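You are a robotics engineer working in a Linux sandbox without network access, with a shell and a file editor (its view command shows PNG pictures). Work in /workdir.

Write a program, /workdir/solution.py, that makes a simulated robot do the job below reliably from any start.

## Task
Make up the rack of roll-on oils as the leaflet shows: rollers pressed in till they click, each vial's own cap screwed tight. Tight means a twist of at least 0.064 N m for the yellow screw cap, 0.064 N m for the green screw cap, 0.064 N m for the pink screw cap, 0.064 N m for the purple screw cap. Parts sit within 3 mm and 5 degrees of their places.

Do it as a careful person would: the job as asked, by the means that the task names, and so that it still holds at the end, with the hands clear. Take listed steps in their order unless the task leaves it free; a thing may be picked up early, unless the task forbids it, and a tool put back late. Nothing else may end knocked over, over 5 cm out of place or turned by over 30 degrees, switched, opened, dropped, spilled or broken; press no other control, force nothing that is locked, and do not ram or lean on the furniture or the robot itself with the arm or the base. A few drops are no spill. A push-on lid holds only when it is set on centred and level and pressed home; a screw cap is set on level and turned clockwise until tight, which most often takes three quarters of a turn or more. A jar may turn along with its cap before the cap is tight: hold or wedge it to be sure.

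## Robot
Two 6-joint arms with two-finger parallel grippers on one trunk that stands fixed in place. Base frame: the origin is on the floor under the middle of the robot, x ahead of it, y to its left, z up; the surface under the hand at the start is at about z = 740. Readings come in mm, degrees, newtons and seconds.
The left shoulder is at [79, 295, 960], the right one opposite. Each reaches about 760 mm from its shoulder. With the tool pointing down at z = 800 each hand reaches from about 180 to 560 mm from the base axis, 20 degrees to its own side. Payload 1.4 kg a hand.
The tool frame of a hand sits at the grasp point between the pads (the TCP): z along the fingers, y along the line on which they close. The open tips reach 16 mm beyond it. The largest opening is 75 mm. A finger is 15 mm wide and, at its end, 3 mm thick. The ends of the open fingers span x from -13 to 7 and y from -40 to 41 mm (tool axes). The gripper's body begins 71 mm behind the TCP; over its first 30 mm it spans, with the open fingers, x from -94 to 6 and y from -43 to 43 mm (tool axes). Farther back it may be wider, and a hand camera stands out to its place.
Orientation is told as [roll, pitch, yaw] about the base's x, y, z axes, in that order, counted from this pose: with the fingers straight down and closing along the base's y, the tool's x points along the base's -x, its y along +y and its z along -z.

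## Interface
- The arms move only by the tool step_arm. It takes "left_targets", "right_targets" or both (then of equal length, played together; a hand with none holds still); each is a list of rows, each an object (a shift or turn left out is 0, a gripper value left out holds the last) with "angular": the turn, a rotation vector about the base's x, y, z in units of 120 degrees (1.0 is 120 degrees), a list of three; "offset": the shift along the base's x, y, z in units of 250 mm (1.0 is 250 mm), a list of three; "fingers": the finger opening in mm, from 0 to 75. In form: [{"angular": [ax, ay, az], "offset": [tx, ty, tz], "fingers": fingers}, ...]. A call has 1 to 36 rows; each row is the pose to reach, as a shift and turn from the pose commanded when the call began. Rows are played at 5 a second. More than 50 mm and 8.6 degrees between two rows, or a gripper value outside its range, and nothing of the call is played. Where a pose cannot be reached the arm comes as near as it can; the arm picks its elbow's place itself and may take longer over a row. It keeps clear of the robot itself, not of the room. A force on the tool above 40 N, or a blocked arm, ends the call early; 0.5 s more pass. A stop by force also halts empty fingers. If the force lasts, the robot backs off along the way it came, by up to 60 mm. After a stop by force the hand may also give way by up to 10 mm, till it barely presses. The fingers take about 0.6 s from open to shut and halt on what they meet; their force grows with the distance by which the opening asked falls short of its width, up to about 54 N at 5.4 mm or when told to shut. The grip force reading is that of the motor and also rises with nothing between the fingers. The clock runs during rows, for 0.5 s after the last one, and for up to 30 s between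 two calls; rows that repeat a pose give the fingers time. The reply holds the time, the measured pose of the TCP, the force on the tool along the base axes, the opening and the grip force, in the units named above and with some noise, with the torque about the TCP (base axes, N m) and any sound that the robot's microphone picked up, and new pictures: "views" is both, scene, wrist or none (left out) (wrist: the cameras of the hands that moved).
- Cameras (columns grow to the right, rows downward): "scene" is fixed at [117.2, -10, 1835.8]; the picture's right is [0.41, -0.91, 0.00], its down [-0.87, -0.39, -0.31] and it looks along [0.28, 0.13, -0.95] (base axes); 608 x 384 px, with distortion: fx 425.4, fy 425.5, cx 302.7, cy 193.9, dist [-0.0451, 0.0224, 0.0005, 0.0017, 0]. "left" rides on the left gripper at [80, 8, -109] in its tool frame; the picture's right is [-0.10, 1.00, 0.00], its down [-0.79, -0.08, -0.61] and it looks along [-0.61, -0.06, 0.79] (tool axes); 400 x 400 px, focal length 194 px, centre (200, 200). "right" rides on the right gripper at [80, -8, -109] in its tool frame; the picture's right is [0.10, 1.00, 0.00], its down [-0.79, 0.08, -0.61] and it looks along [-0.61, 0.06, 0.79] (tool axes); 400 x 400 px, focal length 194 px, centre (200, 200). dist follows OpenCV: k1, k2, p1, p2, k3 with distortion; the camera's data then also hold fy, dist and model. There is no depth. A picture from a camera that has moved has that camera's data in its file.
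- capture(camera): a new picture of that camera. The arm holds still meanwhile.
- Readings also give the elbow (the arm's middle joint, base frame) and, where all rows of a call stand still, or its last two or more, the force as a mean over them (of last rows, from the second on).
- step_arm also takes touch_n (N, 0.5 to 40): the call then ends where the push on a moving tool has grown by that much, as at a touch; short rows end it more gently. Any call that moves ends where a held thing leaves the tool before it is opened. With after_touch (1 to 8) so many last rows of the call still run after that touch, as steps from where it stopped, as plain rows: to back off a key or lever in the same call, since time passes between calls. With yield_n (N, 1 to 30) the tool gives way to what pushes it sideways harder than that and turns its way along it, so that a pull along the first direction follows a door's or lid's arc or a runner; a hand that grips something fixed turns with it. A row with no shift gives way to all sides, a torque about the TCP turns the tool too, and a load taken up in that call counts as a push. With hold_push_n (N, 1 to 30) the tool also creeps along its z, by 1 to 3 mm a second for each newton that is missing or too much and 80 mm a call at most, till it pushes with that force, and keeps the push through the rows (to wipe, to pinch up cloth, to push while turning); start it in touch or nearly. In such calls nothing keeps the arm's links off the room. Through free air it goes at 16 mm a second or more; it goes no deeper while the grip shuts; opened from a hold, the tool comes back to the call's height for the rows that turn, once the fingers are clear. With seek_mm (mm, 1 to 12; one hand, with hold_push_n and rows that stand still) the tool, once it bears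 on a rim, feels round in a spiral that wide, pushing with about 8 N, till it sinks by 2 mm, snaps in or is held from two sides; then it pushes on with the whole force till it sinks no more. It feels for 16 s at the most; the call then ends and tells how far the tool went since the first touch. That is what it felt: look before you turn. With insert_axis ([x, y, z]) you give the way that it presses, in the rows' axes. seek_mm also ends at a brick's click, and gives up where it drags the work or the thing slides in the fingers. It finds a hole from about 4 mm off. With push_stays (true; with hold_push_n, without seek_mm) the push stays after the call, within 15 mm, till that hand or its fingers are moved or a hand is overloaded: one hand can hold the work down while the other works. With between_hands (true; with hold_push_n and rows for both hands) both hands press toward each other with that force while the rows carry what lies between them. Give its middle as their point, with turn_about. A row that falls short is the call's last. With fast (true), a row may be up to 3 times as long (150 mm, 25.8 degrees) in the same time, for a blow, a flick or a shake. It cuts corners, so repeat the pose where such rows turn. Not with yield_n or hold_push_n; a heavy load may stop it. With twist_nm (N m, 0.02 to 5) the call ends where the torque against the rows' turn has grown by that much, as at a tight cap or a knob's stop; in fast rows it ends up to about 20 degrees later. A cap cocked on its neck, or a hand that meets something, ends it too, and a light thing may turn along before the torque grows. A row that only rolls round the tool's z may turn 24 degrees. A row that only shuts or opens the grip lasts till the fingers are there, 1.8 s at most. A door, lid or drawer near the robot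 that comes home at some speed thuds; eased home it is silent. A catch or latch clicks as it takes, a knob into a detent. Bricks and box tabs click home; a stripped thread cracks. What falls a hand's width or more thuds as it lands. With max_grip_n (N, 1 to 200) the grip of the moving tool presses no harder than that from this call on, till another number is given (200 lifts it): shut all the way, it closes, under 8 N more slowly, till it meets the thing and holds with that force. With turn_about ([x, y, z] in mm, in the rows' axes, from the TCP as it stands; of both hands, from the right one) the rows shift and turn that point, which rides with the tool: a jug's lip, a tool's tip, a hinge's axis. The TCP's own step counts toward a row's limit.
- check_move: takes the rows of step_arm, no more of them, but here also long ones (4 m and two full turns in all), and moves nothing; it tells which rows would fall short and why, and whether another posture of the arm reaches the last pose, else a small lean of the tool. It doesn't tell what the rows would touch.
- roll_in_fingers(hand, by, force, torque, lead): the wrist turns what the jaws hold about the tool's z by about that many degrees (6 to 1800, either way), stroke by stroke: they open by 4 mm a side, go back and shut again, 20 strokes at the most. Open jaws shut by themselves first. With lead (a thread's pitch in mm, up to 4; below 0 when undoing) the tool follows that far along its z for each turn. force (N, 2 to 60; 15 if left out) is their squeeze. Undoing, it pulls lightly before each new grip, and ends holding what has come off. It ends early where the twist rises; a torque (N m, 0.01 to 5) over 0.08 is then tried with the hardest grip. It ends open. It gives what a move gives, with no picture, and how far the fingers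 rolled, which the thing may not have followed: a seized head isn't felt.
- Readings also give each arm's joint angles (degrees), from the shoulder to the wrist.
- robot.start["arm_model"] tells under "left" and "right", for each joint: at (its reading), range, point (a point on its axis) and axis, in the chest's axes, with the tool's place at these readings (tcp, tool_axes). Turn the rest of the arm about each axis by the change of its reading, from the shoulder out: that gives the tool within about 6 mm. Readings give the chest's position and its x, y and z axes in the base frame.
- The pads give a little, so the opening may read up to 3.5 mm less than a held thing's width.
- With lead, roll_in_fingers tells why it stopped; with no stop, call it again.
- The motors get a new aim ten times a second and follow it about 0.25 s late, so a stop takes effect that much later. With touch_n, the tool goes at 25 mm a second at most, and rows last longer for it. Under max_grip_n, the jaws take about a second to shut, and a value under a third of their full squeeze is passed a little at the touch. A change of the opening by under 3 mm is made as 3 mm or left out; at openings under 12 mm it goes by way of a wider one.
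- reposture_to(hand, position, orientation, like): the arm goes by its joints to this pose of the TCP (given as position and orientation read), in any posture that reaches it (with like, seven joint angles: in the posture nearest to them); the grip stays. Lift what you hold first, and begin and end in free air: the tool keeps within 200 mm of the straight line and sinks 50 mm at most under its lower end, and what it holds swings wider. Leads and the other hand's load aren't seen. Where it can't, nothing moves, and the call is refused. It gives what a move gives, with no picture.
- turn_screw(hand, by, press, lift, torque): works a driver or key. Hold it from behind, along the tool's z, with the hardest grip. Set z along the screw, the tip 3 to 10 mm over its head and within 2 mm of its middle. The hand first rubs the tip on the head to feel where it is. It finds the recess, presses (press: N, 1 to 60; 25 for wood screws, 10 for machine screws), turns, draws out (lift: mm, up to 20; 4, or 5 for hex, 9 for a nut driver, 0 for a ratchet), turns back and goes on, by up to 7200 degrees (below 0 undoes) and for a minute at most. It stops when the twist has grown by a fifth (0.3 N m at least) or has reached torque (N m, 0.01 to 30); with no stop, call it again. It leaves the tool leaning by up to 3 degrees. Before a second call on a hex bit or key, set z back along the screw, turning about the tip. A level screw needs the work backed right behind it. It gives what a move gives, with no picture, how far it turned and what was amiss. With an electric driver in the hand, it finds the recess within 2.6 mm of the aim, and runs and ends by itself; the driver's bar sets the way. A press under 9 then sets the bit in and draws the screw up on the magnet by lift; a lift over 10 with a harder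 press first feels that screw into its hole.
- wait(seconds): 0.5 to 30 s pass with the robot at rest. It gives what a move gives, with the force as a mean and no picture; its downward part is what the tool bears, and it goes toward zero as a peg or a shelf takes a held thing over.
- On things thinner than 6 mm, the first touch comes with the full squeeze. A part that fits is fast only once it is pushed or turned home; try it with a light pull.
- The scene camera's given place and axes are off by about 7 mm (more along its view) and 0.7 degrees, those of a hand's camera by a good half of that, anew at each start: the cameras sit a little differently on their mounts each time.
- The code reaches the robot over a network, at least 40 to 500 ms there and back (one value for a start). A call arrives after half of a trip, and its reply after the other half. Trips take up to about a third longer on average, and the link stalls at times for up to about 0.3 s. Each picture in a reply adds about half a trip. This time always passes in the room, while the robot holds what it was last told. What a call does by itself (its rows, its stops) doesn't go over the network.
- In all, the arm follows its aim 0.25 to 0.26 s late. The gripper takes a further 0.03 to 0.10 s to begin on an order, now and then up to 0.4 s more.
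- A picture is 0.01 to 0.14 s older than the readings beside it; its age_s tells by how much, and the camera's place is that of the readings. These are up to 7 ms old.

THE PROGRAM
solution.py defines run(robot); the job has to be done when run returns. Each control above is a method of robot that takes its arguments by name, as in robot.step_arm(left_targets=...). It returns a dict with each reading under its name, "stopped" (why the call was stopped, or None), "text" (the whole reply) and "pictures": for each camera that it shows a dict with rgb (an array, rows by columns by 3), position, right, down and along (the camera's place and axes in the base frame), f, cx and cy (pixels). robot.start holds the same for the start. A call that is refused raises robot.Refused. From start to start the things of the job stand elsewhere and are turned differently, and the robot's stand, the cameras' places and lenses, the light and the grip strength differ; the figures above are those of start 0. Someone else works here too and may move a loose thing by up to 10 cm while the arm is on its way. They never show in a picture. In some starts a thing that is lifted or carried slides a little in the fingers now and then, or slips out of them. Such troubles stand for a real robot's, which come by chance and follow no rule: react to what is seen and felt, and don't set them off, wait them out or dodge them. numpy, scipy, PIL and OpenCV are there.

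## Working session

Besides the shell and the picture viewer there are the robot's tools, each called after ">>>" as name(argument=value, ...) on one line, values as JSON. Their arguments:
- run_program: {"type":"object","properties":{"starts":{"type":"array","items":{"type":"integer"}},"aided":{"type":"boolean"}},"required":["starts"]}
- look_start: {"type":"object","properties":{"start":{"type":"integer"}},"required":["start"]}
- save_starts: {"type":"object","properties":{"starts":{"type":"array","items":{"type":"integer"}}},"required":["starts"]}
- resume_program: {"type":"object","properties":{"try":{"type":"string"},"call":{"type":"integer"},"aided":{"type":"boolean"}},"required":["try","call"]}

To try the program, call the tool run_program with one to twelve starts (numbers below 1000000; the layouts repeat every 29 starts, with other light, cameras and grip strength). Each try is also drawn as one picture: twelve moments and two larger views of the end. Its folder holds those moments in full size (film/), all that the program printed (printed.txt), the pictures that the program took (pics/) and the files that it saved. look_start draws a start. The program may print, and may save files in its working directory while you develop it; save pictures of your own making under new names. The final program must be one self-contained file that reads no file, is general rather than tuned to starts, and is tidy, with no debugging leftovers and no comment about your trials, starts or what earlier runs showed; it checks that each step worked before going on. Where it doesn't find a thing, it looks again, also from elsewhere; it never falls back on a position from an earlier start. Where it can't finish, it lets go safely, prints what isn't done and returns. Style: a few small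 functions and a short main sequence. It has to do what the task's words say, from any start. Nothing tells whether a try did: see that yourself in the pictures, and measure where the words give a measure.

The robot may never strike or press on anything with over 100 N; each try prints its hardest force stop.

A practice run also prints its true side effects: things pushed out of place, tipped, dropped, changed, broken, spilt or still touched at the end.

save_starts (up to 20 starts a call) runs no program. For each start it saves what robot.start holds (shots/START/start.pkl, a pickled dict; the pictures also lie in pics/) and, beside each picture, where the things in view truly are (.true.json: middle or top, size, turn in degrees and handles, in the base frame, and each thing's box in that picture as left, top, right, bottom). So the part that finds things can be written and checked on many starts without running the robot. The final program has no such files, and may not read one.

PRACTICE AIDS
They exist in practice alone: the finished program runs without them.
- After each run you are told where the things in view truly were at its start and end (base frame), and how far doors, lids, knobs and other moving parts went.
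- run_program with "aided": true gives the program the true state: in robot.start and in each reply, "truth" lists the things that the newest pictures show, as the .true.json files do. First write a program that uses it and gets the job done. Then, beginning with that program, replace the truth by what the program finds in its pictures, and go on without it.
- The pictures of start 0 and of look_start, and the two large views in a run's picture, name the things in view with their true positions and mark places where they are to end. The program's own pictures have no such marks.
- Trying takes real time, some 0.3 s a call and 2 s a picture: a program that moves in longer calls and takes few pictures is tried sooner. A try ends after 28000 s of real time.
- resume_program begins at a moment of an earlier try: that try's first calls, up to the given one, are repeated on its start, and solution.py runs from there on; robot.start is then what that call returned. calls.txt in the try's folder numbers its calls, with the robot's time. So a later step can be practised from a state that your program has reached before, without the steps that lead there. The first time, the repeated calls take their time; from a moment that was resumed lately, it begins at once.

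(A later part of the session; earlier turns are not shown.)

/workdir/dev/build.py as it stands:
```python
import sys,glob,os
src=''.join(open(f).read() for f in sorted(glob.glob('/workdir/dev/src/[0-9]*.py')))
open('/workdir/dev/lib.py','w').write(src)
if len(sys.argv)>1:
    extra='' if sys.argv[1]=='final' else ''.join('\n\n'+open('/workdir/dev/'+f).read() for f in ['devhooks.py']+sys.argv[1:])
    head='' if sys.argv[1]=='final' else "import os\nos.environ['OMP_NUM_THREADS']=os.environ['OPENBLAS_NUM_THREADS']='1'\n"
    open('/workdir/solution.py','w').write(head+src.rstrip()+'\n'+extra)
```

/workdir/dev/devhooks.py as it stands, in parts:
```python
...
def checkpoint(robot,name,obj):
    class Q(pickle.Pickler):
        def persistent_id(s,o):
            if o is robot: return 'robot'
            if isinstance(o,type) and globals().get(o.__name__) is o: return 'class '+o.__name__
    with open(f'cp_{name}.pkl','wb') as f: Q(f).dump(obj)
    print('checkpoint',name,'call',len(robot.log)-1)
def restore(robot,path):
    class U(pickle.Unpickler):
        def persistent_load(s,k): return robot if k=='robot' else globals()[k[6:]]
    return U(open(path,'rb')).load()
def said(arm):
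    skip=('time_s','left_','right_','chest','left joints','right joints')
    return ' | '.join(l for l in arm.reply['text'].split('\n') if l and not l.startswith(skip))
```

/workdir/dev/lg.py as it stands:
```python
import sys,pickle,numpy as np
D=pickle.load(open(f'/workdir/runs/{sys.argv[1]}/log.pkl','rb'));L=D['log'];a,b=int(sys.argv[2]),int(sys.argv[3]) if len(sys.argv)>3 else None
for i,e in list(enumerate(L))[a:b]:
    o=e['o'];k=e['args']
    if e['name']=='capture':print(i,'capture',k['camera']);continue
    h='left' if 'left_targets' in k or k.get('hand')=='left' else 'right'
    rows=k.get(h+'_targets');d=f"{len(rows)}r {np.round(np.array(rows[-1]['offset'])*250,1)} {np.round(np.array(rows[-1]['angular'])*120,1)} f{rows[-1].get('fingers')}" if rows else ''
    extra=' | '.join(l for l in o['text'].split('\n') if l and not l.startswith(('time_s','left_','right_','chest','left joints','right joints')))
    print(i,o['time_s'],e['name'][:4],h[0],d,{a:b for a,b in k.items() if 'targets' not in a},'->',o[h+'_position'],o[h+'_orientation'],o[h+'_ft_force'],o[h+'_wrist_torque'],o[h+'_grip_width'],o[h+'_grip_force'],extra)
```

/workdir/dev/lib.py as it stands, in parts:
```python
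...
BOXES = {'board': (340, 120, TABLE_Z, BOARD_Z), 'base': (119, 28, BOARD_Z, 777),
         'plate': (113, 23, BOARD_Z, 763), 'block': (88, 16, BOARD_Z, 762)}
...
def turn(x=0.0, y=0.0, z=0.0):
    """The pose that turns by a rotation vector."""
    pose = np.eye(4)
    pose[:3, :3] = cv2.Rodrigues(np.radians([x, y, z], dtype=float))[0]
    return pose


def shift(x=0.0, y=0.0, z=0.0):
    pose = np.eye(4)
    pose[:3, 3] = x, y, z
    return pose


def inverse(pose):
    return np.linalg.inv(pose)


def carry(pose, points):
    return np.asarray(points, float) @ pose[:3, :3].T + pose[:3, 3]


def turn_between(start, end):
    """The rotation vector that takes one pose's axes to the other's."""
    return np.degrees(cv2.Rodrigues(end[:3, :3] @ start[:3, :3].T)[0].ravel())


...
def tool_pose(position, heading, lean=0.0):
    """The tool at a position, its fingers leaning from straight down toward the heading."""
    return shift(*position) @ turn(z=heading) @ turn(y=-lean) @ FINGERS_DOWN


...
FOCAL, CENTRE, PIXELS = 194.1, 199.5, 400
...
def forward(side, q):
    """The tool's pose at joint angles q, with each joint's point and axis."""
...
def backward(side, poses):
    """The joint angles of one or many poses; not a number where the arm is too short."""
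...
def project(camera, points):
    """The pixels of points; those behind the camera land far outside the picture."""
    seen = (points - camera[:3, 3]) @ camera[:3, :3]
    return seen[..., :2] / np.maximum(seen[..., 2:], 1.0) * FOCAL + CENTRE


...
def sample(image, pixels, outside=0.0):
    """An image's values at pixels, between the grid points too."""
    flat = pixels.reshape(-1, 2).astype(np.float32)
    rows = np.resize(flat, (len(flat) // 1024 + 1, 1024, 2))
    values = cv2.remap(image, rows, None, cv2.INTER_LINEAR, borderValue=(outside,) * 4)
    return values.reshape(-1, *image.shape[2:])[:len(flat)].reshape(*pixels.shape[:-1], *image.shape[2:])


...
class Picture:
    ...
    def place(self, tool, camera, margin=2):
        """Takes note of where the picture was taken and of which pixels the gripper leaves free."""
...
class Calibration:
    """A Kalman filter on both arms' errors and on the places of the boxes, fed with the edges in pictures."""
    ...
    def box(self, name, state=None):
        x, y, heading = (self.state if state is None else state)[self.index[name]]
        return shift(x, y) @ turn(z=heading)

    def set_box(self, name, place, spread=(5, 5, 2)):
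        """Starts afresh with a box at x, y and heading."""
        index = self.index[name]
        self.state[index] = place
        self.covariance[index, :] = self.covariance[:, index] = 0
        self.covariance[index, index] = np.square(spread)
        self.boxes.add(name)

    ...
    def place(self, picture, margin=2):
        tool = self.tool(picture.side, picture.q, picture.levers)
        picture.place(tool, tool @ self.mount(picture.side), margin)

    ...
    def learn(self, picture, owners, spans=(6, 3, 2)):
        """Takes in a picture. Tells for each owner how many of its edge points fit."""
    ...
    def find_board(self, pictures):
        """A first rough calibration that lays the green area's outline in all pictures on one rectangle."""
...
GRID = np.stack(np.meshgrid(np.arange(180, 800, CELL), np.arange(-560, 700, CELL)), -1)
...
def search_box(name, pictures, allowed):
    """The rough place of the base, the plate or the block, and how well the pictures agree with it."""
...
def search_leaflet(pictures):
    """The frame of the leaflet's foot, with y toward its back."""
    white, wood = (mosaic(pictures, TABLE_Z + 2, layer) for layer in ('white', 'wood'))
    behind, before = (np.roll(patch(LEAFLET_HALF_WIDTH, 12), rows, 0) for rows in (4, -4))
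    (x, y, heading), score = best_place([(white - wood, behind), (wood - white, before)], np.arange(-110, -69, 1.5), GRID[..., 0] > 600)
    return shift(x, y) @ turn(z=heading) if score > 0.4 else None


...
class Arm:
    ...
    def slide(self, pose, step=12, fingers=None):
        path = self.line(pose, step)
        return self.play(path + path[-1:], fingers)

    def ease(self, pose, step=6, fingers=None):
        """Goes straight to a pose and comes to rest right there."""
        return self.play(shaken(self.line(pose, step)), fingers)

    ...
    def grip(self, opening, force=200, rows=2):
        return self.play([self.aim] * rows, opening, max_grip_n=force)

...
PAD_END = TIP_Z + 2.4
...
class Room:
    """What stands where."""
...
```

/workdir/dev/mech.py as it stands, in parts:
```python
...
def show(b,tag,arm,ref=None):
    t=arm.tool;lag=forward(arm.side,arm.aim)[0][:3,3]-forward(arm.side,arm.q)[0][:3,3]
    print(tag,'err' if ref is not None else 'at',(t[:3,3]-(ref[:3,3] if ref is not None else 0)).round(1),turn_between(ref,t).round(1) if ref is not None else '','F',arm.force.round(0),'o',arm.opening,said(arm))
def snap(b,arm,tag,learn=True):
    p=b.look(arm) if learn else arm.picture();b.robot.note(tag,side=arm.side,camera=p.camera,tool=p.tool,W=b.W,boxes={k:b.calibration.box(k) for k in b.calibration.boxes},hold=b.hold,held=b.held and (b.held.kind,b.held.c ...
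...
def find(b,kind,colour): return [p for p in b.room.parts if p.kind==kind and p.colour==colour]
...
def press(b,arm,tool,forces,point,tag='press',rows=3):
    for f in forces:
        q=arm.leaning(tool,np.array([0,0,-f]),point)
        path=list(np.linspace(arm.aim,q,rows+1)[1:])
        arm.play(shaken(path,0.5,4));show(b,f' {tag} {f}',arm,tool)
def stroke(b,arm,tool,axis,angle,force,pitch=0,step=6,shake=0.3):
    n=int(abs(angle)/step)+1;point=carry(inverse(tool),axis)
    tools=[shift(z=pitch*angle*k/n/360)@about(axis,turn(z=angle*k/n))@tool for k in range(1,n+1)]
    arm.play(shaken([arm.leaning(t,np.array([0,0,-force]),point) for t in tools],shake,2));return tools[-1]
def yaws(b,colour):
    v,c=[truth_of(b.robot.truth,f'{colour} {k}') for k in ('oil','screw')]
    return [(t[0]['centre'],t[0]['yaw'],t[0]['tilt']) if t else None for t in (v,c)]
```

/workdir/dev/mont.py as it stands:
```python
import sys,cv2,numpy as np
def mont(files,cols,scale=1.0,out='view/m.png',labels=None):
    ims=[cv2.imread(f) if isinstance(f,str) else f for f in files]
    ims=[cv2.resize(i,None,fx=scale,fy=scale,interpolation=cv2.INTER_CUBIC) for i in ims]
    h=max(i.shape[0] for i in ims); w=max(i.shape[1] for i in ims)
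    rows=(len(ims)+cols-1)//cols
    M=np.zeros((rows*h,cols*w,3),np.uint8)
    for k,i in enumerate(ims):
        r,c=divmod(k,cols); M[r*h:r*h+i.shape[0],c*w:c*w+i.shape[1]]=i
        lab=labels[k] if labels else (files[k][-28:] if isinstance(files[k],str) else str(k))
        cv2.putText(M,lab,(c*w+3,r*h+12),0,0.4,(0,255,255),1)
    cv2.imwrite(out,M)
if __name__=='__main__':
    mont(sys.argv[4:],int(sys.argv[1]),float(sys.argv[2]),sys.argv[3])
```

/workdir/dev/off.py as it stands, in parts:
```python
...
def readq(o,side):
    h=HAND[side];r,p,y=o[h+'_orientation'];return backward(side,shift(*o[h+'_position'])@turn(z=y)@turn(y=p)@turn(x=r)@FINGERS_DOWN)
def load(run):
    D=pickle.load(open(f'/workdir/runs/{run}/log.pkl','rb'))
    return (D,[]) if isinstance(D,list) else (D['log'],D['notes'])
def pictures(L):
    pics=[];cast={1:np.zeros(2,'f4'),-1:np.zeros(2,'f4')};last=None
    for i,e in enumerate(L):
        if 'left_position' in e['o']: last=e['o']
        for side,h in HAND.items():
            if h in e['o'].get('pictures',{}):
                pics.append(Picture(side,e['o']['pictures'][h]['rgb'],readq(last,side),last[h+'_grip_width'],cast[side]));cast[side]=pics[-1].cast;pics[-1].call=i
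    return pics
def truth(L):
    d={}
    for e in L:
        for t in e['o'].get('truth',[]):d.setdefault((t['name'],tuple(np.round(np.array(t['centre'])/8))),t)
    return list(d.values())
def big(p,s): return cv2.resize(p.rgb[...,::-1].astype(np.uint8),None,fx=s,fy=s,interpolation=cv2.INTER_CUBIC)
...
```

```bash
cd /workdir/dev
cat > exp9b.py <<'E'
@spied
def run(robot):
    b=restore(robot,'/workdir/runs/018_start28/cp_stroke.pkl');c=b.calibration
    cap=find(b,'cap','yellow')[0];arm=b.arms[1]
    v=carry(b.W,(439.6,119.5,818.5));P=shift(*v)
    at=lambda h:P@shift(0,0,19)@tool_pose((0,0,0),h,0)@shift(1,0,11-PAD_END)
    for force in (15,15):
        tool=at(50);arm.ease(tool,4);arm.grip(0,25,6);press(b,arm,tool,[force],carry(inverse(tool),v),'p',5)
        for k in range(8):
            tool=stroke(b,arm,tool,v,-20,force,2,4);e=turn_between(tool,arm.tool)[2];T=arm.reply['left_wrist_torque'][2];s=said(arm);snap(b,arm,'turn',False);print('  ',yaws(b,'yellow'),'lag',round(e,2),'T',T,'F',arm.force.round(0),s)
        press(b,arm,tool,[0],carry(inverse(tool),v),'p',5);arm.grip(40,rows=3);arm.slide(shift(z=25)@tool);stroke(b,arm,shift(z=25)@tool,v,160,0,0,7,0);snap(b,arm,'open',False);print('     ',yaws(b,'yellow'))
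        checkpoint(robot,f'stroke',b)
E
python3 build.py mech.py exp9b.py
```

```text
(no output)
```

>>> resume_program(try="018_start28", call=268, aided=true)

```text
start 28: the program ran to its end; ended at 672 s after 48 calls; force stops 0; side effects: none; picture: runs/019_start28/film.png
truly, at the start (base frame, mm): bamboo base middle [445.0, 30.0, 763.0], turned -90.0 degrees; hole plate middle [545.0, 40.0, 756.0], turned -90.0 degrees; yellow oil vial middle [525.0, 210.0, 786.0], turned -90.0 degrees; green oil vial middle [411.0, 339.0, 786.0], turned -59.0 degrees; pink oil vial middle [600.0, 328.0, 786.0], turned -46.0 degrees; purple oil vial middle [420.0, 206.0, 786.0], turned -40.0 degrees; roller insert middle [618.0, -87.0, 760.0], turned 93.0 degrees; yellow screw cap middle [606.0, -308.0, 763.0], turned -82.0 degrees; roller insert middle [646.0, -4.0, 751.0], turned -80.0 degrees; green screw cap middle [499.0, -285.0, 763.0], turned 17.0 degrees; roller insert middle [388.0, -128.0, 760.0], turned 17.0 degrees; pink screw cap middle [451.0, -155.0, 763.0], turned -93.0 degrees; roller insert middle [622.0, -235.0, 760.0], turned -133.0 degrees; purple screw cap middle [307.0, -231.0, 754.0], turned -36.0 degrees; oil board middle [505.0, 30.0, 744.0], turned -90.0 degrees; roller block middle [560.0, -198.0, 755.0], turned -90.0 degrees
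truly, at the end (base frame, mm): bamboo base middle [440.0, 36.0, 763.0], turned -91.0 degrees; hole plate middle [440.0, 35.0, 778.0], turned -91.0 degrees; yellow oil vial middle [440.0, 119.0, 792.0], turned -38.0 degrees; green oil vial middle [411.0, 339.0, 786.0], turned -60.0 degrees; pink oil vial middle [600.0, 328.0, 786.0], turned -46.0 degrees; purple oil vial middle [420.0, 206.0, 786.0], turned -40.0 degrees; roller insert middle [618.0, -87.0, 760.0], turned 93.0 degrees; yellow screw cap middle [440.0, 119.0, 833.0], turned -146.0 degrees; roller insert middle [646.0, -4.0, 751.0], turned -80.0 degrees; green screw cap middle [499.0, -285.0, 763.0], turned 17.0 degrees; pink screw cap middle [451.0, -155.0, 763.0], turned -93.0 degrees; roller insert middle [622.0, -235.0, 760.0], turned -133.0 degrees; purple screw cap middle [307.0, -231.0, 754.0], turned -36.0 degrees; oil board middle [505.0, 30.0, 744.0], turned -90.0 degrees; roller block middle [560.0, -198.0, 755.0], turned -90.0 degrees; oil leaflet middle [811.0, 86.0, 873.0], turned -84.0 degrees
 p 15 err [ 0.2  0.9 -1.1] [ 0.3 -0.1 -0. ] F [ 1.  0. 16.] o 25.5 
   [([440.0, 119.0, 792.0], -128.0, 0), ([440.0, 119.0, 833.0], 147.0, 0)] lag 0.47 T 0.06 F [-1. -0. 15.] 
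   [([440.0, 119.0, 792.0], -131.0, 0), ([440.0, 119.0, 833.0], 128.0, 0)] lag 0.57 T 0.05 F [ 2. -2. 15.] 
   [([439.0, 120.0, 792.0], -148.0, 0), ([440.0, 120.0, 833.0], 108.0, 0)] lag 0.78 T 0.03 F [-0. -0. 14.] 
   [([440.0, 121.0, 792.0], -167.0, 0), ([440.0, 120.0, 833.0], 88.0, 0)] lag 0.7 T -0.02 F [ 1.  1. 15.] 
   [([440.0, 121.0, 792.0], 173.0, 0), ([440.0, 121.0, 833.0], 68.0, 0)] lag 0.6 T 0.01 F [ 2. -1. 16.] 
   [([441.0, 121.0, 792.0], 154.0, 0), ([440.0, 121.0, 833.0], 48.0, 0)] lag 0.4 T 0.04 F [ 2. -0. 14.] 
   [([441.0, 121.0, 792.0], 134.0, 0), ([441.0, 121.0, 833.0], 28.0, 0)] lag 0.69 T 0.04 F [-1.  1. 14.] 
   [([442.0, 120.0, 792.0], 114.0, 0), ([442.0, 120.0, 833.0], 8.0, 0)] lag 0.48 T 0.0 F [ 2. -1. 15.] 
 p 0 err [0.6 0.6 1.1] [-0.  -0.2  0.2] F [0. 1. 0.] o 25.5 
      [([440.0, 121.0, 792.0], 113.0, 0), ([440.0, 121.0, 833.0], 7.0, 0)]
checkpoint stroke call 24
 p 15 err [-0.4  0.9 -0.3] [ 0.2 -0.1 -0.1] F [-1.  0. 14.] o 25.2 
   [([441.0, 121.0, 792.0], 101.0, 0), ([441.0, 121.0, 833.0], -5.0, 1)] lag 0.77 T 0.04 F [ 0.  0. 14.] 
   [([441.0, 121.0, 792.0], 82.0, 0), ([441.0, 121.0, 833.0], -25.0, 0)] lag 0.77 T 0.06 F [ 0. -0. 14.] 
   [([442.0, 121.0, 792.0], 62.0, 0), ([442.0, 121.0, 833.0], -45.0, 0)] lag 0.68 T 0.04 F [ 0.  0. 15.] 
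   [([442.0, 120.0, 792.0], 42.0, 0), ([442.0, 120.0, 833.0], -65.0, 0)] lag 0.7 T 0.06 F [-2.  1. 14.] 
   [([443.0, 120.0, 792.0], 22.0, 0), ([443.0, 120.0, 833.0], -85.0, 0)] lag 0.7 T 0.04 F [ 0. -1. 14.] 
   [([443.0, 119.0, 792.0], 2.0, 0), ([442.0, 119.0, 833.0], -106.0, 0)] lag 0.49 T 0.08 F [ 2. -1. 15.] 
   [([442.0, 118.0, 792.0], -18.0, 0), ([442.0, 118.0, 833.0], -125.0, 0)] lag 0.68 T 0.02 F [-0.  2. 13.] 
   [([441.0, 118.0, 792.0], -38.0, 0), ([441.0, 118.0, 833.0], -145.0, 0)] lag 0.77 T 0.05 F [ 0. -2. 15.] 
 p 0 err [1.  0.1 0.2] [ 0.  -0.3  0.1] F [-1.  0.  0.] o 24.7 
      [([440.0, 119.0, 792.0], -38.0, 0), ([440.0, 119.0, 833.0], -146.0, 0)]
checkpoint stroke call 48
calls 48 cpu 1
```

```bash
cd /workdir/dev
cat > exp9c.py <<'E'
@spied
def run(robot):
    b=restore(robot,'/workdir/runs/019_start28/cp_stroke.pkl');c=b.calibration
    cap=find(b,'cap','yellow')[0];arm=b.arms[1];v=carry(b.W,(440.2,119.3,818.5))
    for force,grip in ((0,0),(8,30),(22,40),(28,50),(34,200)):
        at=lambda h:shift(*v)@shift(0,0,19)@tool_pose((0,0,0),h,0)@shift(1,0,11-PAD_END)
        tool=at(50);arm.ease(tool if force else shift(z=25)@tool,4)
        if force: arm.grip(0,grip,6);press(b,arm,tool,[force],carry(inverse(tool),v),'p',8)
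        else: tool=shift(z=25)@tool
        R=[]
        for k in range(8):
            tool=stroke(b,arm,tool,v,-13.3,force,0,4);e=turn_between(tool,arm.tool)[2];T=arm.reply['left_wrist_torque'][2];s=said(arm);snap(b,arm,'turn',False);y=yaws(b,'yellow')
            R.append(((y[1][1]-y[0][1])%360,y[1][1],e,T,arm.force[2]))
            if s: print(s)
        R=np.array(R);print(force,'rel',R[:,0],'cap',R[:,1],'\n   lag',R[:,2],'T',R[:,3],'mean',R[2:,2:].mean(0).round(3),y)
        show(b,'end',arm,tool)
        press(b,arm,tool,[0],carry(inverse(tool),v),'p',8);arm.grip(40,rows=3);arm.slide(shift(z=25)@tool);stroke(b,arm,shift(z=25)@tool,v,106,0,0,7,0);snap(b,arm,'open',False);y=yaws(b,'yellow');print('     ',y,(y[1][1]-y[0][1])%360);v[:2]=carry(b.W,y[1][0])[:2]
    checkpoint(robot,f'stroke',b)
E
python3 build.py mech.py exp9c.py
```

```text
(no output)
```

>>> resume_program(try="019_start28", call=316, aided=true)

```text
start 28: the program ran to its end; ended at 874 s after 118 calls; force stops 0; side effects: none; picture: runs/020_start28/film.png
truly, at the start (base frame, mm): bamboo base middle [445.0, 30.0, 763.0], turned -90.0 degrees; hole plate middle [545.0, 40.0, 756.0], turned -90.0 degrees; yellow oil vial middle [525.0, 210.0, 786.0], turned -90.0 degrees; green oil vial middle [411.0, 339.0, 786.0], turned -59.0 degrees; pink oil vial middle [600.0, 328.0, 786.0], turned -46.0 degrees; purple oil vial middle [420.0, 206.0, 786.0], turned -40.0 degrees; roller insert middle [618.0, -87.0, 760.0], turned 93.0 degrees; yellow screw cap middle [606.0, -308.0, 763.0], turned -82.0 degrees; roller insert middle [646.0, -4.0, 751.0], turned -80.0 degrees; green screw cap middle [499.0, -285.0, 763.0], turned 17.0 degrees; roller insert middle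 [388.0, -128.0, 760.0], turned 17.0 degrees; pink screw cap middle [451.0, -155.0, 763.0], turned -93.0 degrees; roller insert middle [622.0, -235.0, 760.0], turned -133.0 degrees; purple screw cap middle [307.0, -231.0, 754.0], turned -36.0 degrees; oil board middle [505.0, 30.0, 744.0], turned -90.0 degrees; roller block middle [560.0, -198.0, 755.0], turned -90.0 degrees
truly, at the end (base frame, mm): bamboo base middle [441.0, 37.0, 763.0], turned -92.0 degrees; hole plate middle [441.0, 37.0, 778.0], turned -92.0 degrees; yellow oil vial middle [443.0, 122.0, 792.0], turned -87.0 degrees; green oil vial middle [411.0, 339.0, 786.0], turned -60.0 degrees; pink oil vial middle [600.0, 328.0, 786.0], turned -46.0 degrees; purple oil vial middle [420.0, 206.0, 786.0], turned -40.0 degrees; roller insert middle [618.0, -87.0, 760.0], turned 93.0 degrees; yellow screw cap middle [443.0, 122.0, 833.0], turned 162.0 degrees; roller insert middle [646.0, -4.0, 751.0], turned -80.0 degrees; green screw cap middle [499.0, -285.0, 763.0], turned 17.0 degrees; pink screw cap middle [451.0, -155.0, 763.0], turned -93.0 degrees; roller insert middle [622.0, -235.0, 760.0], turned -133.0 degrees; purple screw cap middle [307.0, -231.0, 754.0], turned -36.0 degrees; oil board middle [505.0, 30.0, 744.0], turned -90.0 degrees; roller block middle [560.0, -198.0, 755.0], turned -90.0 degrees; oil leaflet middle [811.0, 86.0, 873.0], turned -84.0 degrees
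2] F [ 4. -3.  1.] o 39.8 
 p 0 err [0.7 0.9 1.4] [-0.1  0.   0.3] F [ 3. -2.  1.] o 39.8 
      [([440.0, 119.0, 792.0], -38.0, 0), ([440.0, 119.0, 833.0], -146.0, 0)] 252.0
 p 8 err [ 0.   1.  -1.4] [ 0.2 -0.1  0.2] F [-1. -0.  8.] o 25.5 
8 rel [252. 252. 252. 252. 252. 252. 252. 252.] cap [-158. -171.  175.  162.  149.  136.  122.  109.] 
   lag [0.37 0.87 0.37 0.48 0.39 0.6  0.4  0.61] T [ 0.04  0.05  0.11  0.05  0.03  0.03  0.03 -0.03] mean [0.47 0.04 7.72] [([441.0, 121.0, 792.0], -143.0, 0), ([441.0, 121.0, 833.0], 109.0, 0)]
end err [ 0.9  1.  -1.3] [ 0.2 -0.1  0.6] F [ 0. -1.  8.] o 25.5 
 p 0 err [ 0.6  1.4 -0.2] [ 0.2 -0.2  0.2] F [ 0. -0. -0.] o 25.5 
      [([441.0, 121.0, 792.0], -144.0, 0), ([441.0, 121.0, 833.0], 109.0, 0)] 253.0
 p 22 err [-0.   1.7 -1.3] [ 0.6  0.  -0. ] F [ 0. -0. 21.] o 25.2 
22 rel [249. 248. 249. 249. 249. 248. 249. 249.] cap [97. 85. 82. 69. 56. 42. 29. 16.] 
   lag [0.67 0.96 0.67 1.08 0.99 0.9  0.9  0.9 ] T [0.05 0.05 0.03 0.06 0.04 0.06 0.02 0.03] mean [ 0.91  0.04 20.18] [([441.0, 121.0, 792.0], 127.0, 0), ([441.0, 121.0, 833.0], 16.0, 0)]
end err [-0.3 -1.1 -4.2] [-0.2  0.3  0.9] F [ 0. -0. 20.] o 24.7 
 p 0 err [ 0.2  0.4 -1.3] [ 0.1 -0.2  0.1] F [-0.  1. -0.] o 24.7 
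      [([441.0, 122.0, 792.0], 126.0, 0), ([441.0, 122.0, 833.0], 15.0, 0)] 249.0
 p 28 err [-1.9  2.5 -4. ] [ 0.8  0.2 -0. ] F [-1.  1. 28.] o 24.4 
28 rel [248. 249. 249. 248. 249. 249. 248. 248.] cap [  2. -11. -24. -38. -51. -64. -78. -91.] 
   lag [0.97 0.97 1.17 1.08 0.99 1.09 1.1  1.2 ] T [0.05 0.07 0.08 0.12 0.12 0.05 0.14 0.05] mean [ 1.11  0.09 26.52] [([442.0, 122.0, 792.0], 21.0, 0), ([442.0, 122.0, 833.0], -91.0, 0)]
end err [-0.9 -1.4 -3.8] [-0.3  0.3  1.2] F [-0. -1. 28.] o 24.4 
 p 0 err [ 1.3 -0.6  0.5] [-0.1 -0.3  0.1] F [ 0.  0. -2.] o 24.4 
      [([442.0, 122.0, 792.0], 20.0, 0), ([442.0, 122.0, 833.0], -92.0, 0)] 248.0
 p 34 err [-3.1  2.8 -8.6] [ 1.2  0.8 -0. ] F [ 0.  0. 31.] o 24.7 
34 rel [249. 248. 248. 249. 249. 248. 248. 249.] cap [-104. -118. -131. -144. -157. -171.  176.  163.] 
   lag [1.25 1.05 1.06 1.27 1.39 1.11 1.42 1.43] T [0.07 0.1  0.08 0.09 0.14 0.04 0.07 0.09] mean [ 1.28  0.09 31.03] [([443.0, 122.0, 792.0], -86.0, 0), ([443.0, 122.0, 833.0], 163.0, 0)]
end err [-2.   0.2 -8.7] [0.1 1.  1.4] F [-2. -0. 30.] o 24.4 
 p 0 err [ 1.4 -0.1  0.5] [-0.1 -0.4  0.2] F [-0. -1. -0.] o 24.4 
      [([443.0, 122.0, 792.0], -87.0, 0), ([443.0, 122.0, 833.0], 162.0, 0)] 249.0
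checkpoint stroke call 118
calls 118 cpu 2
```

```bash
cd /workdir; head -3 runs/020_start28/printed.txt | cut -c1-220; python3 dev/lg.py 020_start28 60 62 | cut -c1-400; python3 - <<'E'
import sys;sys.path.insert(0,'dev')
from off import *
L,N=load('020_start28')
print([e['o']['text'] for e in L if e['name']=='step_arm'][40])
print(set(k for e in L for t in e['o'].get('truth',[]) for k in t), set(k for e in L for k in e['o']))
P=pictures(L)
mont([big(P[k],1) for k in (5,14,23,32,41,45)],3,1.3,'view/m.png')
E
```

```text
0 rel [252. 252. 252. 252. 252. 252. 252. 252.] cap [-146. -146. -146. -146. -146. -146. -146. -146.] 
   lag [0.37 0.37 0.07 0.08 0.19 0.2  0.2  0.21] T [ 0.01  0.    0.02  0.01 -0.02  0.01  0.05 -0.01] mean [0.16 0.01 0.3 ] [([440.0, 119.0, 792.0], -38.0, 0), ([440.0, 119.0, 833.0], -146.0, 0)]
end err [-0.5  0.5 -2. ] [0.1 0.2 0.2] F [ 4. -3.  1.] o 39.8 
60 774.3 step l 6r [-0.8 -2.8  0.1] [ -2.1   0.9 -13.2] fNone {} -> [441.4, 122.4, 838.9] [-0.6, 2.1, -30.3] [1.3, -1.8, 21.5] [-0.05, -0.04, 0.06] 24.7 29.8 
61 capture left
time_s: 784.8
left_position: [442.6, 123.4, 841.6]
left_orientation: [-1.2, 1.5, -57.7]
left_ft_force: [-1.1, 0.1, 0.0]
left_mean force: [-0.06, 0.06, -0.18]
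left_wrist_torque: [-0.04, -0.02, 0.0]
left_grip_width: 39.8
left_grip_force: 0.0
left_joint angles: [27.6, 49.2, 0.0, 66.4, 66.3, 89.7, -30.0]
left_elbow: [254.9, 197.9, 1132.0]
right_position: [227.8, -492.8, 959.9]
right_orientation: [-1.1, 2.4, -49.5]
right_ft_force: [0.0, -0.4, 1.1]
right_mean force: [0.17, 0.06, -0.1]
right_wrist_torque: [0.01, 0.01, 0.0]
right_grip_width: 38.5
right_grip_force: 0.1
right_joint angles: [-48.5, 8.4, 0.0, 100.6, 73.4, 91.0, 1.1]
right_elbow: [99.0, -344.2, 1221.1]
left joints allow a turn about the tool's z of: [90.0, -150.0]
chest position: [-0.1, 0.2, 960.0]
chest axes: [[1.0, 0.0, 0.0], [0.0, 1.0, 0.0], [0.0, 0.0, 1.0]]
{'size', 'name', 'centre', 'foot_top_z', 'yaw', 'tilt'} {'left_joint angles', 'chest axes', "left joints allow a turn about the tool's z of", 'right_orientation', 'right_wrist_torque', 'left_orientation', 'pictures', 'right_ft_force', 'left_grip_force', 'right_grip_force', 'right_mean force', 'left_ft_force', 'left_elbow', 'arm_model', 'right_joint angles', 'left_position', 'left_wrist_torque', 'chest position', 'taken', 'right_grip_width', 'left_mean force', 'text', 'right_elbow', 'truth', 'right_position', 'stopped', 'left_grip_width', 'time_s'}
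```

View /workdir/view/m.png

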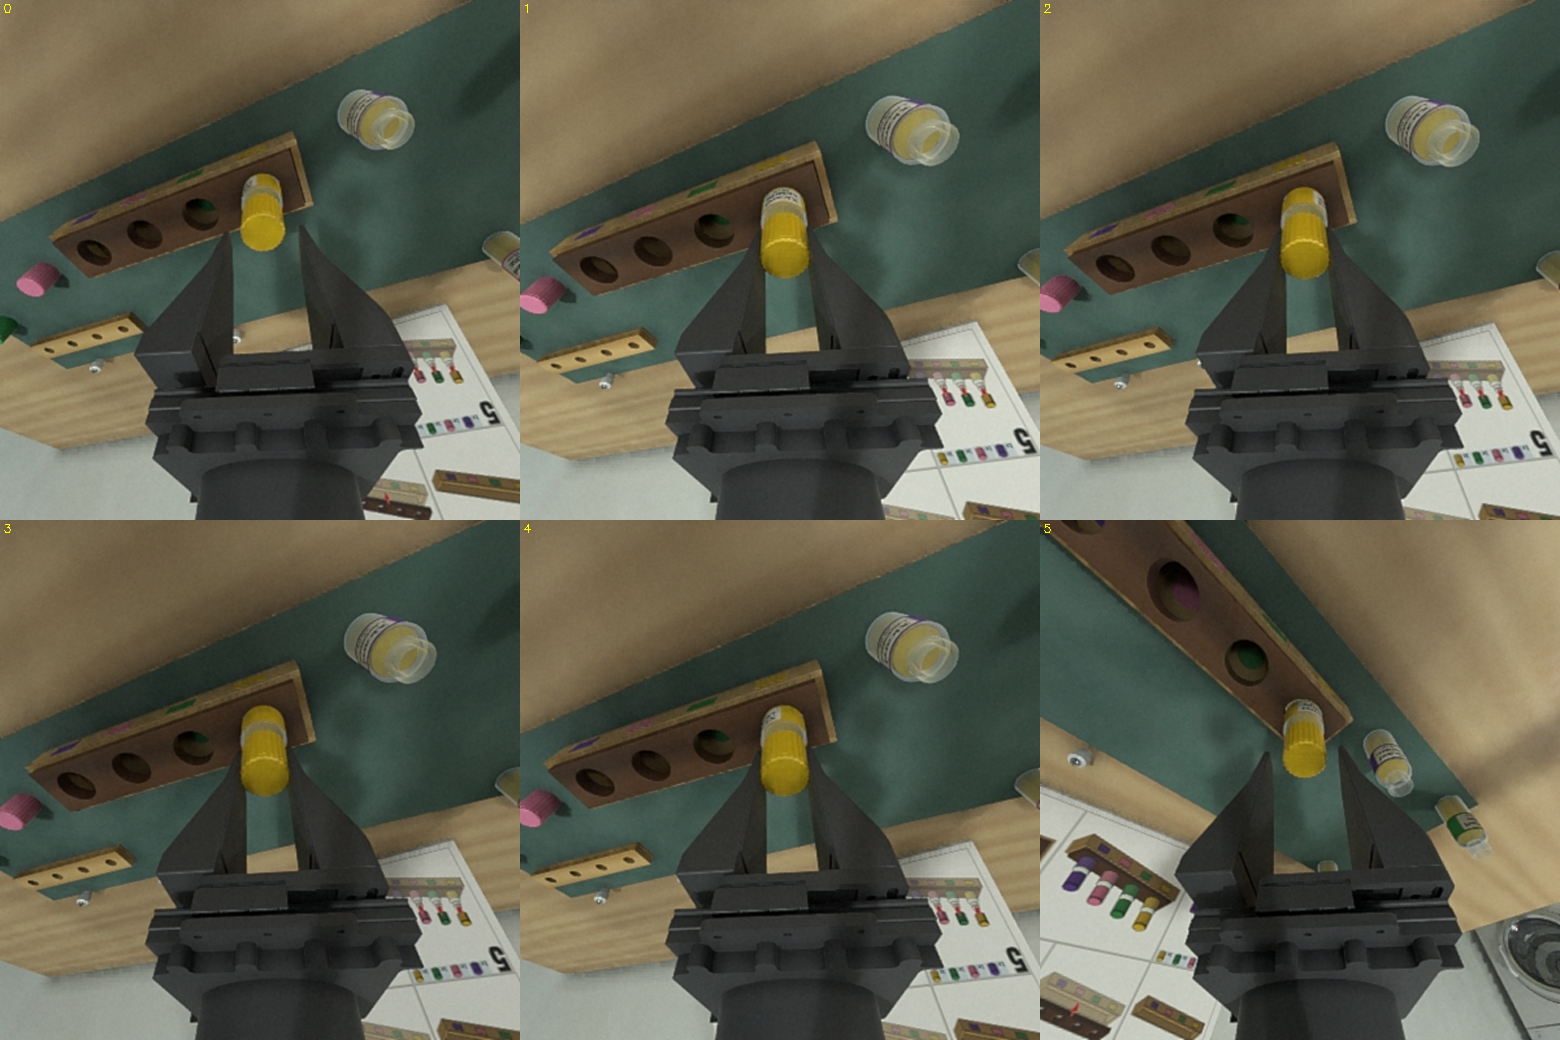

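```bash
cd /workdir/dev; cat > t20.py <<'E'
from off import *
import io
exec(open('devhooks.py').read())
for run,prev in (('020_start28','019_start28/cp_stroke'),('019_start28','018_start28/cp_stroke')):
    L,N=load(run);b=restore(None,f'/workdir/runs/{prev}.pkl')
    cmd=forward(1,b.arms[1].aim)[0];X=[];Y=[];Z=[]
    for e in L[1:]:
        if e['name']!='step_arm' or 'left_targets' not in e['args']: continue
        r=e['args']['left_targets'][-1];p=cmd[:3,3]+250*np.array(r['offset']);cmd=turn(*120*np.array(r['angular']))@cmd;cmd[:3,3]=p
        o=e['o'];q=readq(o,1);t,J=forward(1,q);lag=backward(1,cmd)-q
        F=np.array(o['left_ft_force']);T=np.array(o['left_wrist_torque'])
        tau=-(np.cross(J[:,1],t[:3,3]-J[:,0])@F/1000+J[:,1]@T)
        X.append(lag);Y.append(tau);Z.append((F[2],T[2],turn_between(cmd,t)[2],len(e['args']['left_targets'])))
    X,Y,Z=map(np.array,(X,Y,Z))
    for j in range(6):
        k=np.polyfit(np.radians(X[:,j]),Y[:,j],1);print(j,k,'res',np.std(Y[:,j]-np.polyval(k,np.radians(X[:,j]))).round(3),'sd lag',X[:,j].std().round(2))
    for lo,hi in ((-3,3),(6,10),(12,17),(18,23),(24,29),(29,40)):
        m=(Z[:,0]>lo)&(Z[:,0]<hi)&(Z[:,3]<9)&(Z[:,3]>5)
        if m.any():print(lo,hi,m.sum(),'lag',X[m].mean(0),'tau',Y[m].mean(0),'Z',Z[m].mean(0))
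E
python3 t20.py
```

```text
0 [-7.2  -0.03] res 0.224 sd lag 0.11
1 [77.61  0.2 ] res 0.44 sd lag 3.65
2 [76.73  0.05] res 0.524 sd lag 1.85
3 [10.41  0.1 ] res 0.321 sd lag 3.05
4 [9.73 0.02] res 0.087 sd lag 2.17
5 [5.55 0.  ] res 0.045 sd lag 0.46
-3 3 12 lag [ 0.02 -0.08  0.13 -0.11 -0.07 -0.13] tau [ 0.05  0.21  0.4   0.31 -0.01 -0.01] Z [0.2  0.01 0.14 6.  ]
6 10 8 lag [ 0.1   2.09  1.25 -1.96  0.35 -0.42] tau [ 0.1   3.18  1.75 -0.18  0.03 -0.04] Z [7.69 0.04 0.54 6.  ]
18 23 8 lag [ 0.07  6.02  3.05 -5.05  1.42 -0.84] tau [-0.19  8.16  4.06 -0.93  0.31 -0.05] Z [20.28  0.04  1.03  6.  ]
24 29 8 lag [ 0.13  7.72  3.97 -6.62  1.78 -0.98] tau [-0.12 10.65  5.48 -1.06  0.31 -0.1 ] Z [26.37  0.09  1.28  6.  ]
29 40 8 lag [ 0.08  8.9   4.69 -8.01  2.18 -1.2 ] tau [-0.21 12.51  6.36 -1.33  0.45 -0.13] Z [31.05  0.09  1.54  6.  ]
0 [-11.65   0.04] res 0.267 sd lag 0.07
1 [79.33  0.14] res 0.426 sd lag 2.06
2 [75.21  0.01] res 0.526 sd lag 1.17
3 [ 8.14 -0.02] res 0.271 sd lag 1.58
4 [10.    0.01] res 0.102 sd lag 1.8
5 [ 2.91 -0.01] res 0.045 sd lag 0.35
-3 3 2 lag [ 0.01  0.04  0.22 -0.22  0.03  0.05] tau [-0.08  0.6   0.62  0.25  0.11 -0.06] Z [ 1.15  0.01 -0.03  6.  ]
12 17 16 lag [ 0.1   4.11  2.39 -3.04 -0.48 -0.59] tau [-0.    5.89  3.15 -0.43 -0.07 -0.04] Z [14.49  0.04  0.65  8.  ]
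```

```bash
cd /workdir/dev
cat > t21.py <<'E'
from off import *
ims=[]
def crop(p,c=(200,170),r=55,s=3.4):
    im=p.rgb[c[1]-r:c[1]+r,c[0]-r:c[0]+r,::-1].astype(np.uint8);return cv2.resize(im,None,fx=s,fy=s,interpolation=cv2.INTER_CUBIC)
for run,ks in (('014_start28',(0,1,3)),('015_start28',(0,1,2,3,4,-1)),('017_start28',(0,1,3))):
    L,N=load(run);P=[p for p in pictures(L) if p.call>0]
    ims+=[crop(P[k],(200,160)) for k in ks]
mont(ims,4,1,'../view/m.png')
E
python3 t21.py
```

```text
(no output)
```

View /workdir/view/m.png

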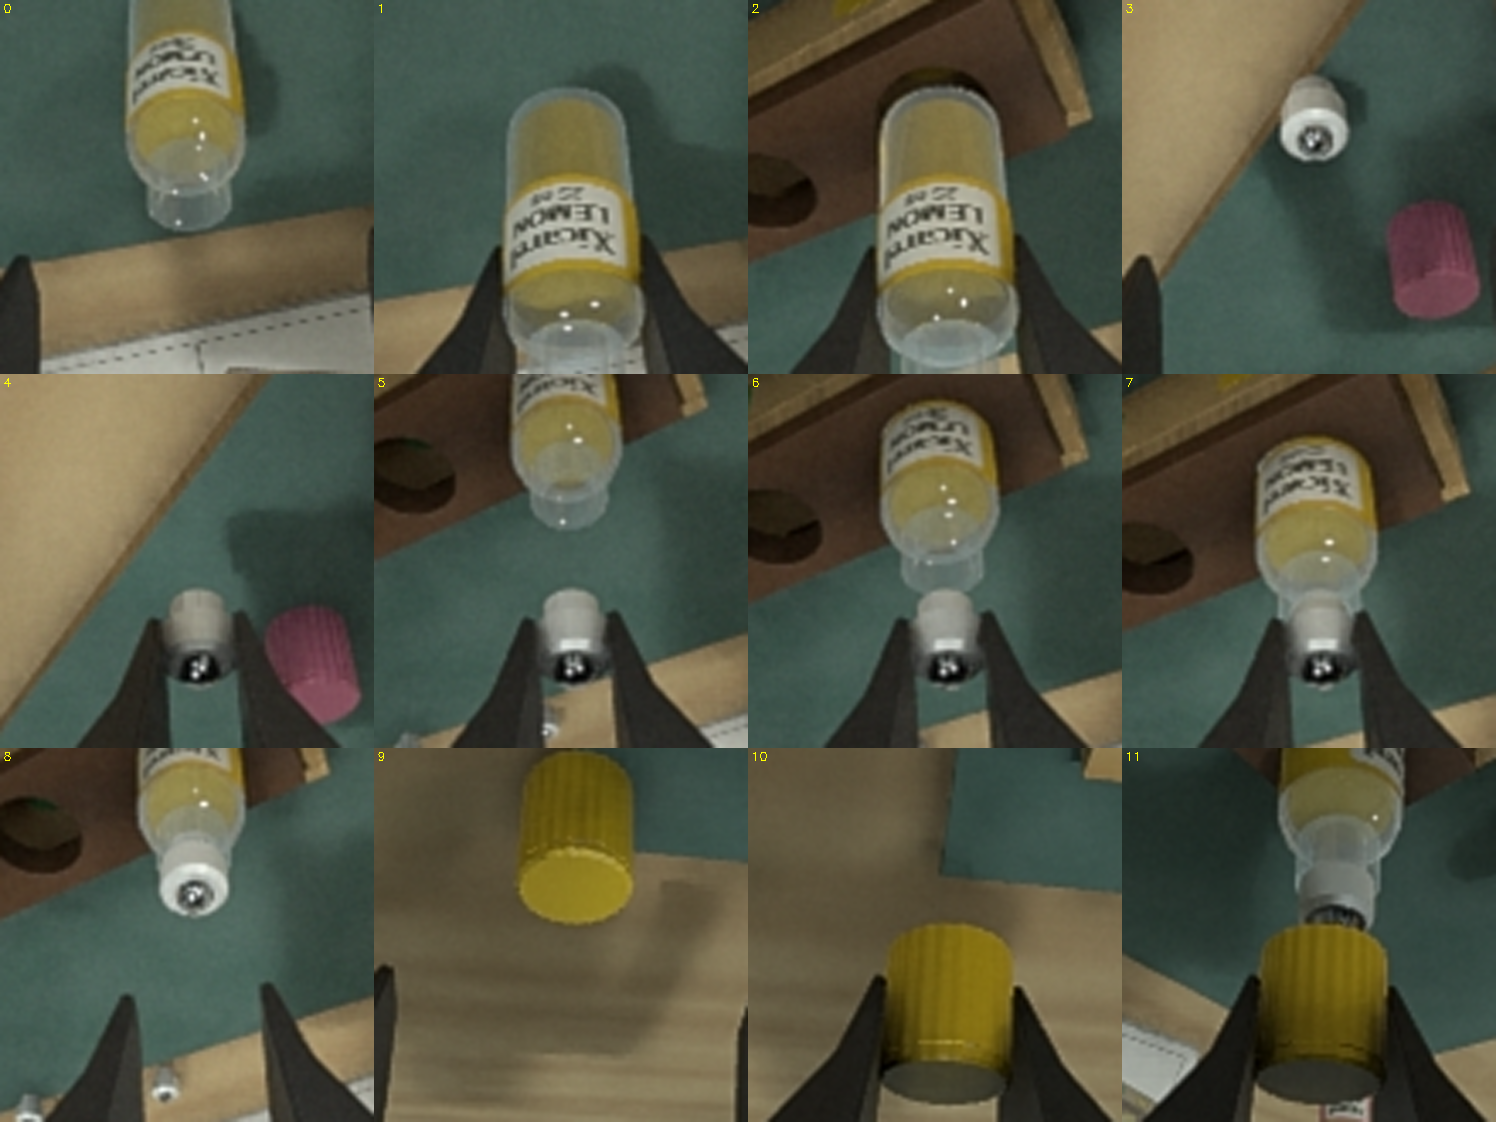

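```bash
cd /workdir/dev; cat > t22.py <<'E'
from off import *
import glob
out={}
for run in sorted(glob.glob('../runs/012_start*')):
    L,N=load(run[8:]);P=pictures(L)[2:];T=truth(L);c=Calibration();t0=time.time()
    for k in (6,13): c.learn(P[k],['tool'],(14,8,4,2))
    c.find_board(P)
    for p in P:c.place(p,8)
    near=(np.abs(carry(inverse(c.box('board')),np.dstack([GRID,GRID[...,0]]))[...,:2])<(350,140)).all(-1)
    sc=[]
    for name in ('base','plate','block'):
        pl,s=search_box(name,P,near);c.set_box(name,pl);sc.append(s)
    for p in P:c.learn(p,[*c.boxes,'tool'],(8,4,2))
    for p in P:c.place(p)
    leaf=search_leaflet(P)
    tb=[t for t in T if 'board' in t['name']][0];B=c.box('board');W=B@inverse(shift(*tb['centre'][:2])@turn(z=tb['yaw']))
    s=run[-2:]+f' L{int(run[-2:])%29}'
    for name,k in zip(('base','plate','block'),sc):
        t=[t for t in T if name in t['name']];E=inverse(W)@c.box(name)
        s+=f' | {name} {k:.2f} '+(str(np.r_[E[:2,3]-t[0]['centre'][:2],(np.degrees(np.arctan2(E[1,0],E[0,0]))-t[0]['yaw']+90*(name!="base")+180*(name=="base"))%(180 if name!='base' else 360)-(90 if name!='base' else 180)].round(1)) if t else 'none')
    t=[t for t in T if 'leaflet' in t['name']]
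    E=inverse(W)@leaf;print(s,'| leaf',E[:2,3].round(),round(np.degrees(np.arctan2(E[1,0],E[0,0]))),t and (t[0]['centre'][:2],t[0]['yaw']),round(time.time()-t0))
    out[int(run[-2:])]=dict(state=(c.state,c.covariance,c.last_q),W=W,T=T,leaf=leaf,cams=[(p.tool,p.camera) for p in P])
pickle.dump(out,open('survey.pkl','wb'))
E
python3 build.py; python3 t22.py
```

```text
58 L0 | base 2.27 [ 0.1  0.3 -0. ] | plate 0.47 [ 0.4  0.  -0.1] | block 1.36 [ 0.3 -0.3  0. ] | leaf [689.  73.] -97 ([783.0, 59.0], -97.0) 7
61 L3 | base 2.35 [-0.2 -0.1  0.4] | plate 0.53 [ 0.  -0.1  0. ] | block 1.35 [ 0.5 -0.7 -0.2] | leaf [701. 144.] -86 ([795.0, 153.0], -86.0) 6
62 L4 | base 2.13 [-0.2  0.1 -0. ] | plate 0.48 [ 0.2  0.7 -0.2] | block 1.35 [ 0.4  0.  -0.1] | leaf [668. 267.] -93 ([764.0, 260.0], -94.0) 6
64 L6 | base 2.04 [-0.6 -0.5 -0. ] | plate 0.52 [ 0.3 -0.1 -0.1] | block 1.36 [ 0.2 -0.6  0. ] | leaf [ 677. -122.] -89 ([774.0, -120.0], -89.0) 7
65 L7 | base 2.42 [0.  0.6 0.1] | plate 0.52 [ 1.2  1.2 -0.2] | block 1.36 [ 0.6 -0.1 -0.1] | leaf [720.  11.] -92 ([816.0, 5.0], -92.0) 7
66 L8 | base 2.41 [-0.   0.1  0.1] | plate 0.54 [0.7 0.2 0.1] | block 1.37 [ 0.5 -1.3 -0. ] | leaf [685. 111.] -90 ([781.0, 112.0], -90.0) 7
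69 L11 | base 2.18 [-0.4 -0.   0.1] | plate 0.47 [0.1 0.1 0.1] | block 1.31 [ 0.4 -0.9 -0.1] | leaf [708.  56.] -86 ([803.0, 62.0], -86.0) 6
74 L16 | base 2.36 [-0.1 -0.3  0.1] | plate 0.44 [ 0.3 -0.   0.4] | block 1.35 [ 0.2 -0.6 -0. ] | leaf [693. 100.] -90 ([789.0, 100.0], -90.0) 6
75 L17 | base 1.86 [-0.  -0.3  0.5] | plate 0.54 [ 0.9 -0.6  0.8] | block 0.97 [ 0.6 -2.2  0. ] | leaf [753.  91.] -85 ([852.0, 74.0], -84.0) 7
78 L20 | base 2.26 [-0.4 -0.1  0.1] | plate 0.51 [ 0.2 -0.3 -0.5] | block 1.29 [-1.6 -2.1 -0.1] | leaf [706.  44.] -85 ([801.0, 57.0], -84.0) 6
82 L24 | base 2.36 [ 0.3 -0.2  0.1] | plate 0.46 [ 0.7  0.1 -0.2] | block 1.28 [ 0.8  0.6 -0.1] | leaf [732. 128.] -89 ([828.0, 128.0], -89.0) 6
85 L27 | base 2.30 [-0.3 -0.1  0.1] | plate 0.50 [ 1.8  0.1 -0.7] | block 1.35 [ 0.5 -0.6 -0.1] | leaf [742.  46.] -93 ([839.0, 40.0], -93.0) 7
```

```bash
cd /workdir/dev; cat >> off.py <<'E'
def survey(n):
    D=pickle.load(open('/workdir/dev/survey.pkl','rb'))[n];L,N=load(f'012_start{n}');P=pictures(L)[2:]
    c=Calibration();c.state,c.covariance,c.last_q=D['state'];c.boxes=set(BOXES)
    for p,(t,cam) in zip(P,D['cams']):p.place(t,cam)
    room=Room(c);room.leaflet=D['leaf']
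    T=[dict(t,kind=k,colour=t['name'].split()[0] if k!='roller' else 'white',mid=carry(D['W'],t['centre']),yaw=t['yaw']+np.degrees(np.arctan2(D['W'][1,0],D['W'][0,0]))) for t in D['T'] for k,key in (('vial','vial'),('cap','cap'),('roller','roller insert')) if key in t['name']]
    return c,room,P,T
STARTS=(58,61,62,64,65,66,69,74,75,78,82,85)
def cropat(p,pt,mm=45,size=130):
    uv=project(p.camera,pt);d=(pt-p.camera[:3,3])@p.camera[:3,2];s=size/(2*mm*FOCAL/d)
    M=np.array([[s,0,size/2-s*uv[0]],[0,s,size/2-s*uv[1]]]);return cv2.warpAffine(p.rgb[...,::-1].astype(np.uint8),M,(size,size),flags=cv2.INTER_CUBIC),M
def nearest(P,pt,n):
    ok=[p for p in P if sample(p.free,project(p.camera,pt[None]))[0]>.99 and (np.abs(project(p.camera,pt)-200)<188).all()]
    return sorted(ok,key=lambda p:np.linalg.norm(p.camera[:3,3]-pt))[:n]
E
cat > t23.py <<'E'
from off import *
ims=[];lab=[]
for n,sel in ((62,'roller'),(75,'roller'),(78,'roller'),(78,'cap'),(82,'vial'),(75,'vial'),(69,'vial'),(58,'cap')):
    c,room,P,T=survey(n)
    for t in [t for t in T if t['kind']==sel and (t['tilt']>3 or t['mid'][2]>763)][:2 if sel!='vial' else 9]:
        if sel=='vial' and t['tilt']<20:continue
        V=nearest(P,t['mid'],5);ims+=[cropat(p,t['mid'],{'roller':25,'cap':30,'vial':55}[sel],150)[0] for p in V]+[np.zeros((150,150,3),'u1')]*(5-len(V));lab+=[f"{n} {t['colour']} T{t['tilt']}"]+['']*4
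mont(ims,10,1,'../view/m.png',lab)
E
python3 t23.py
```

```text
(no output)
```

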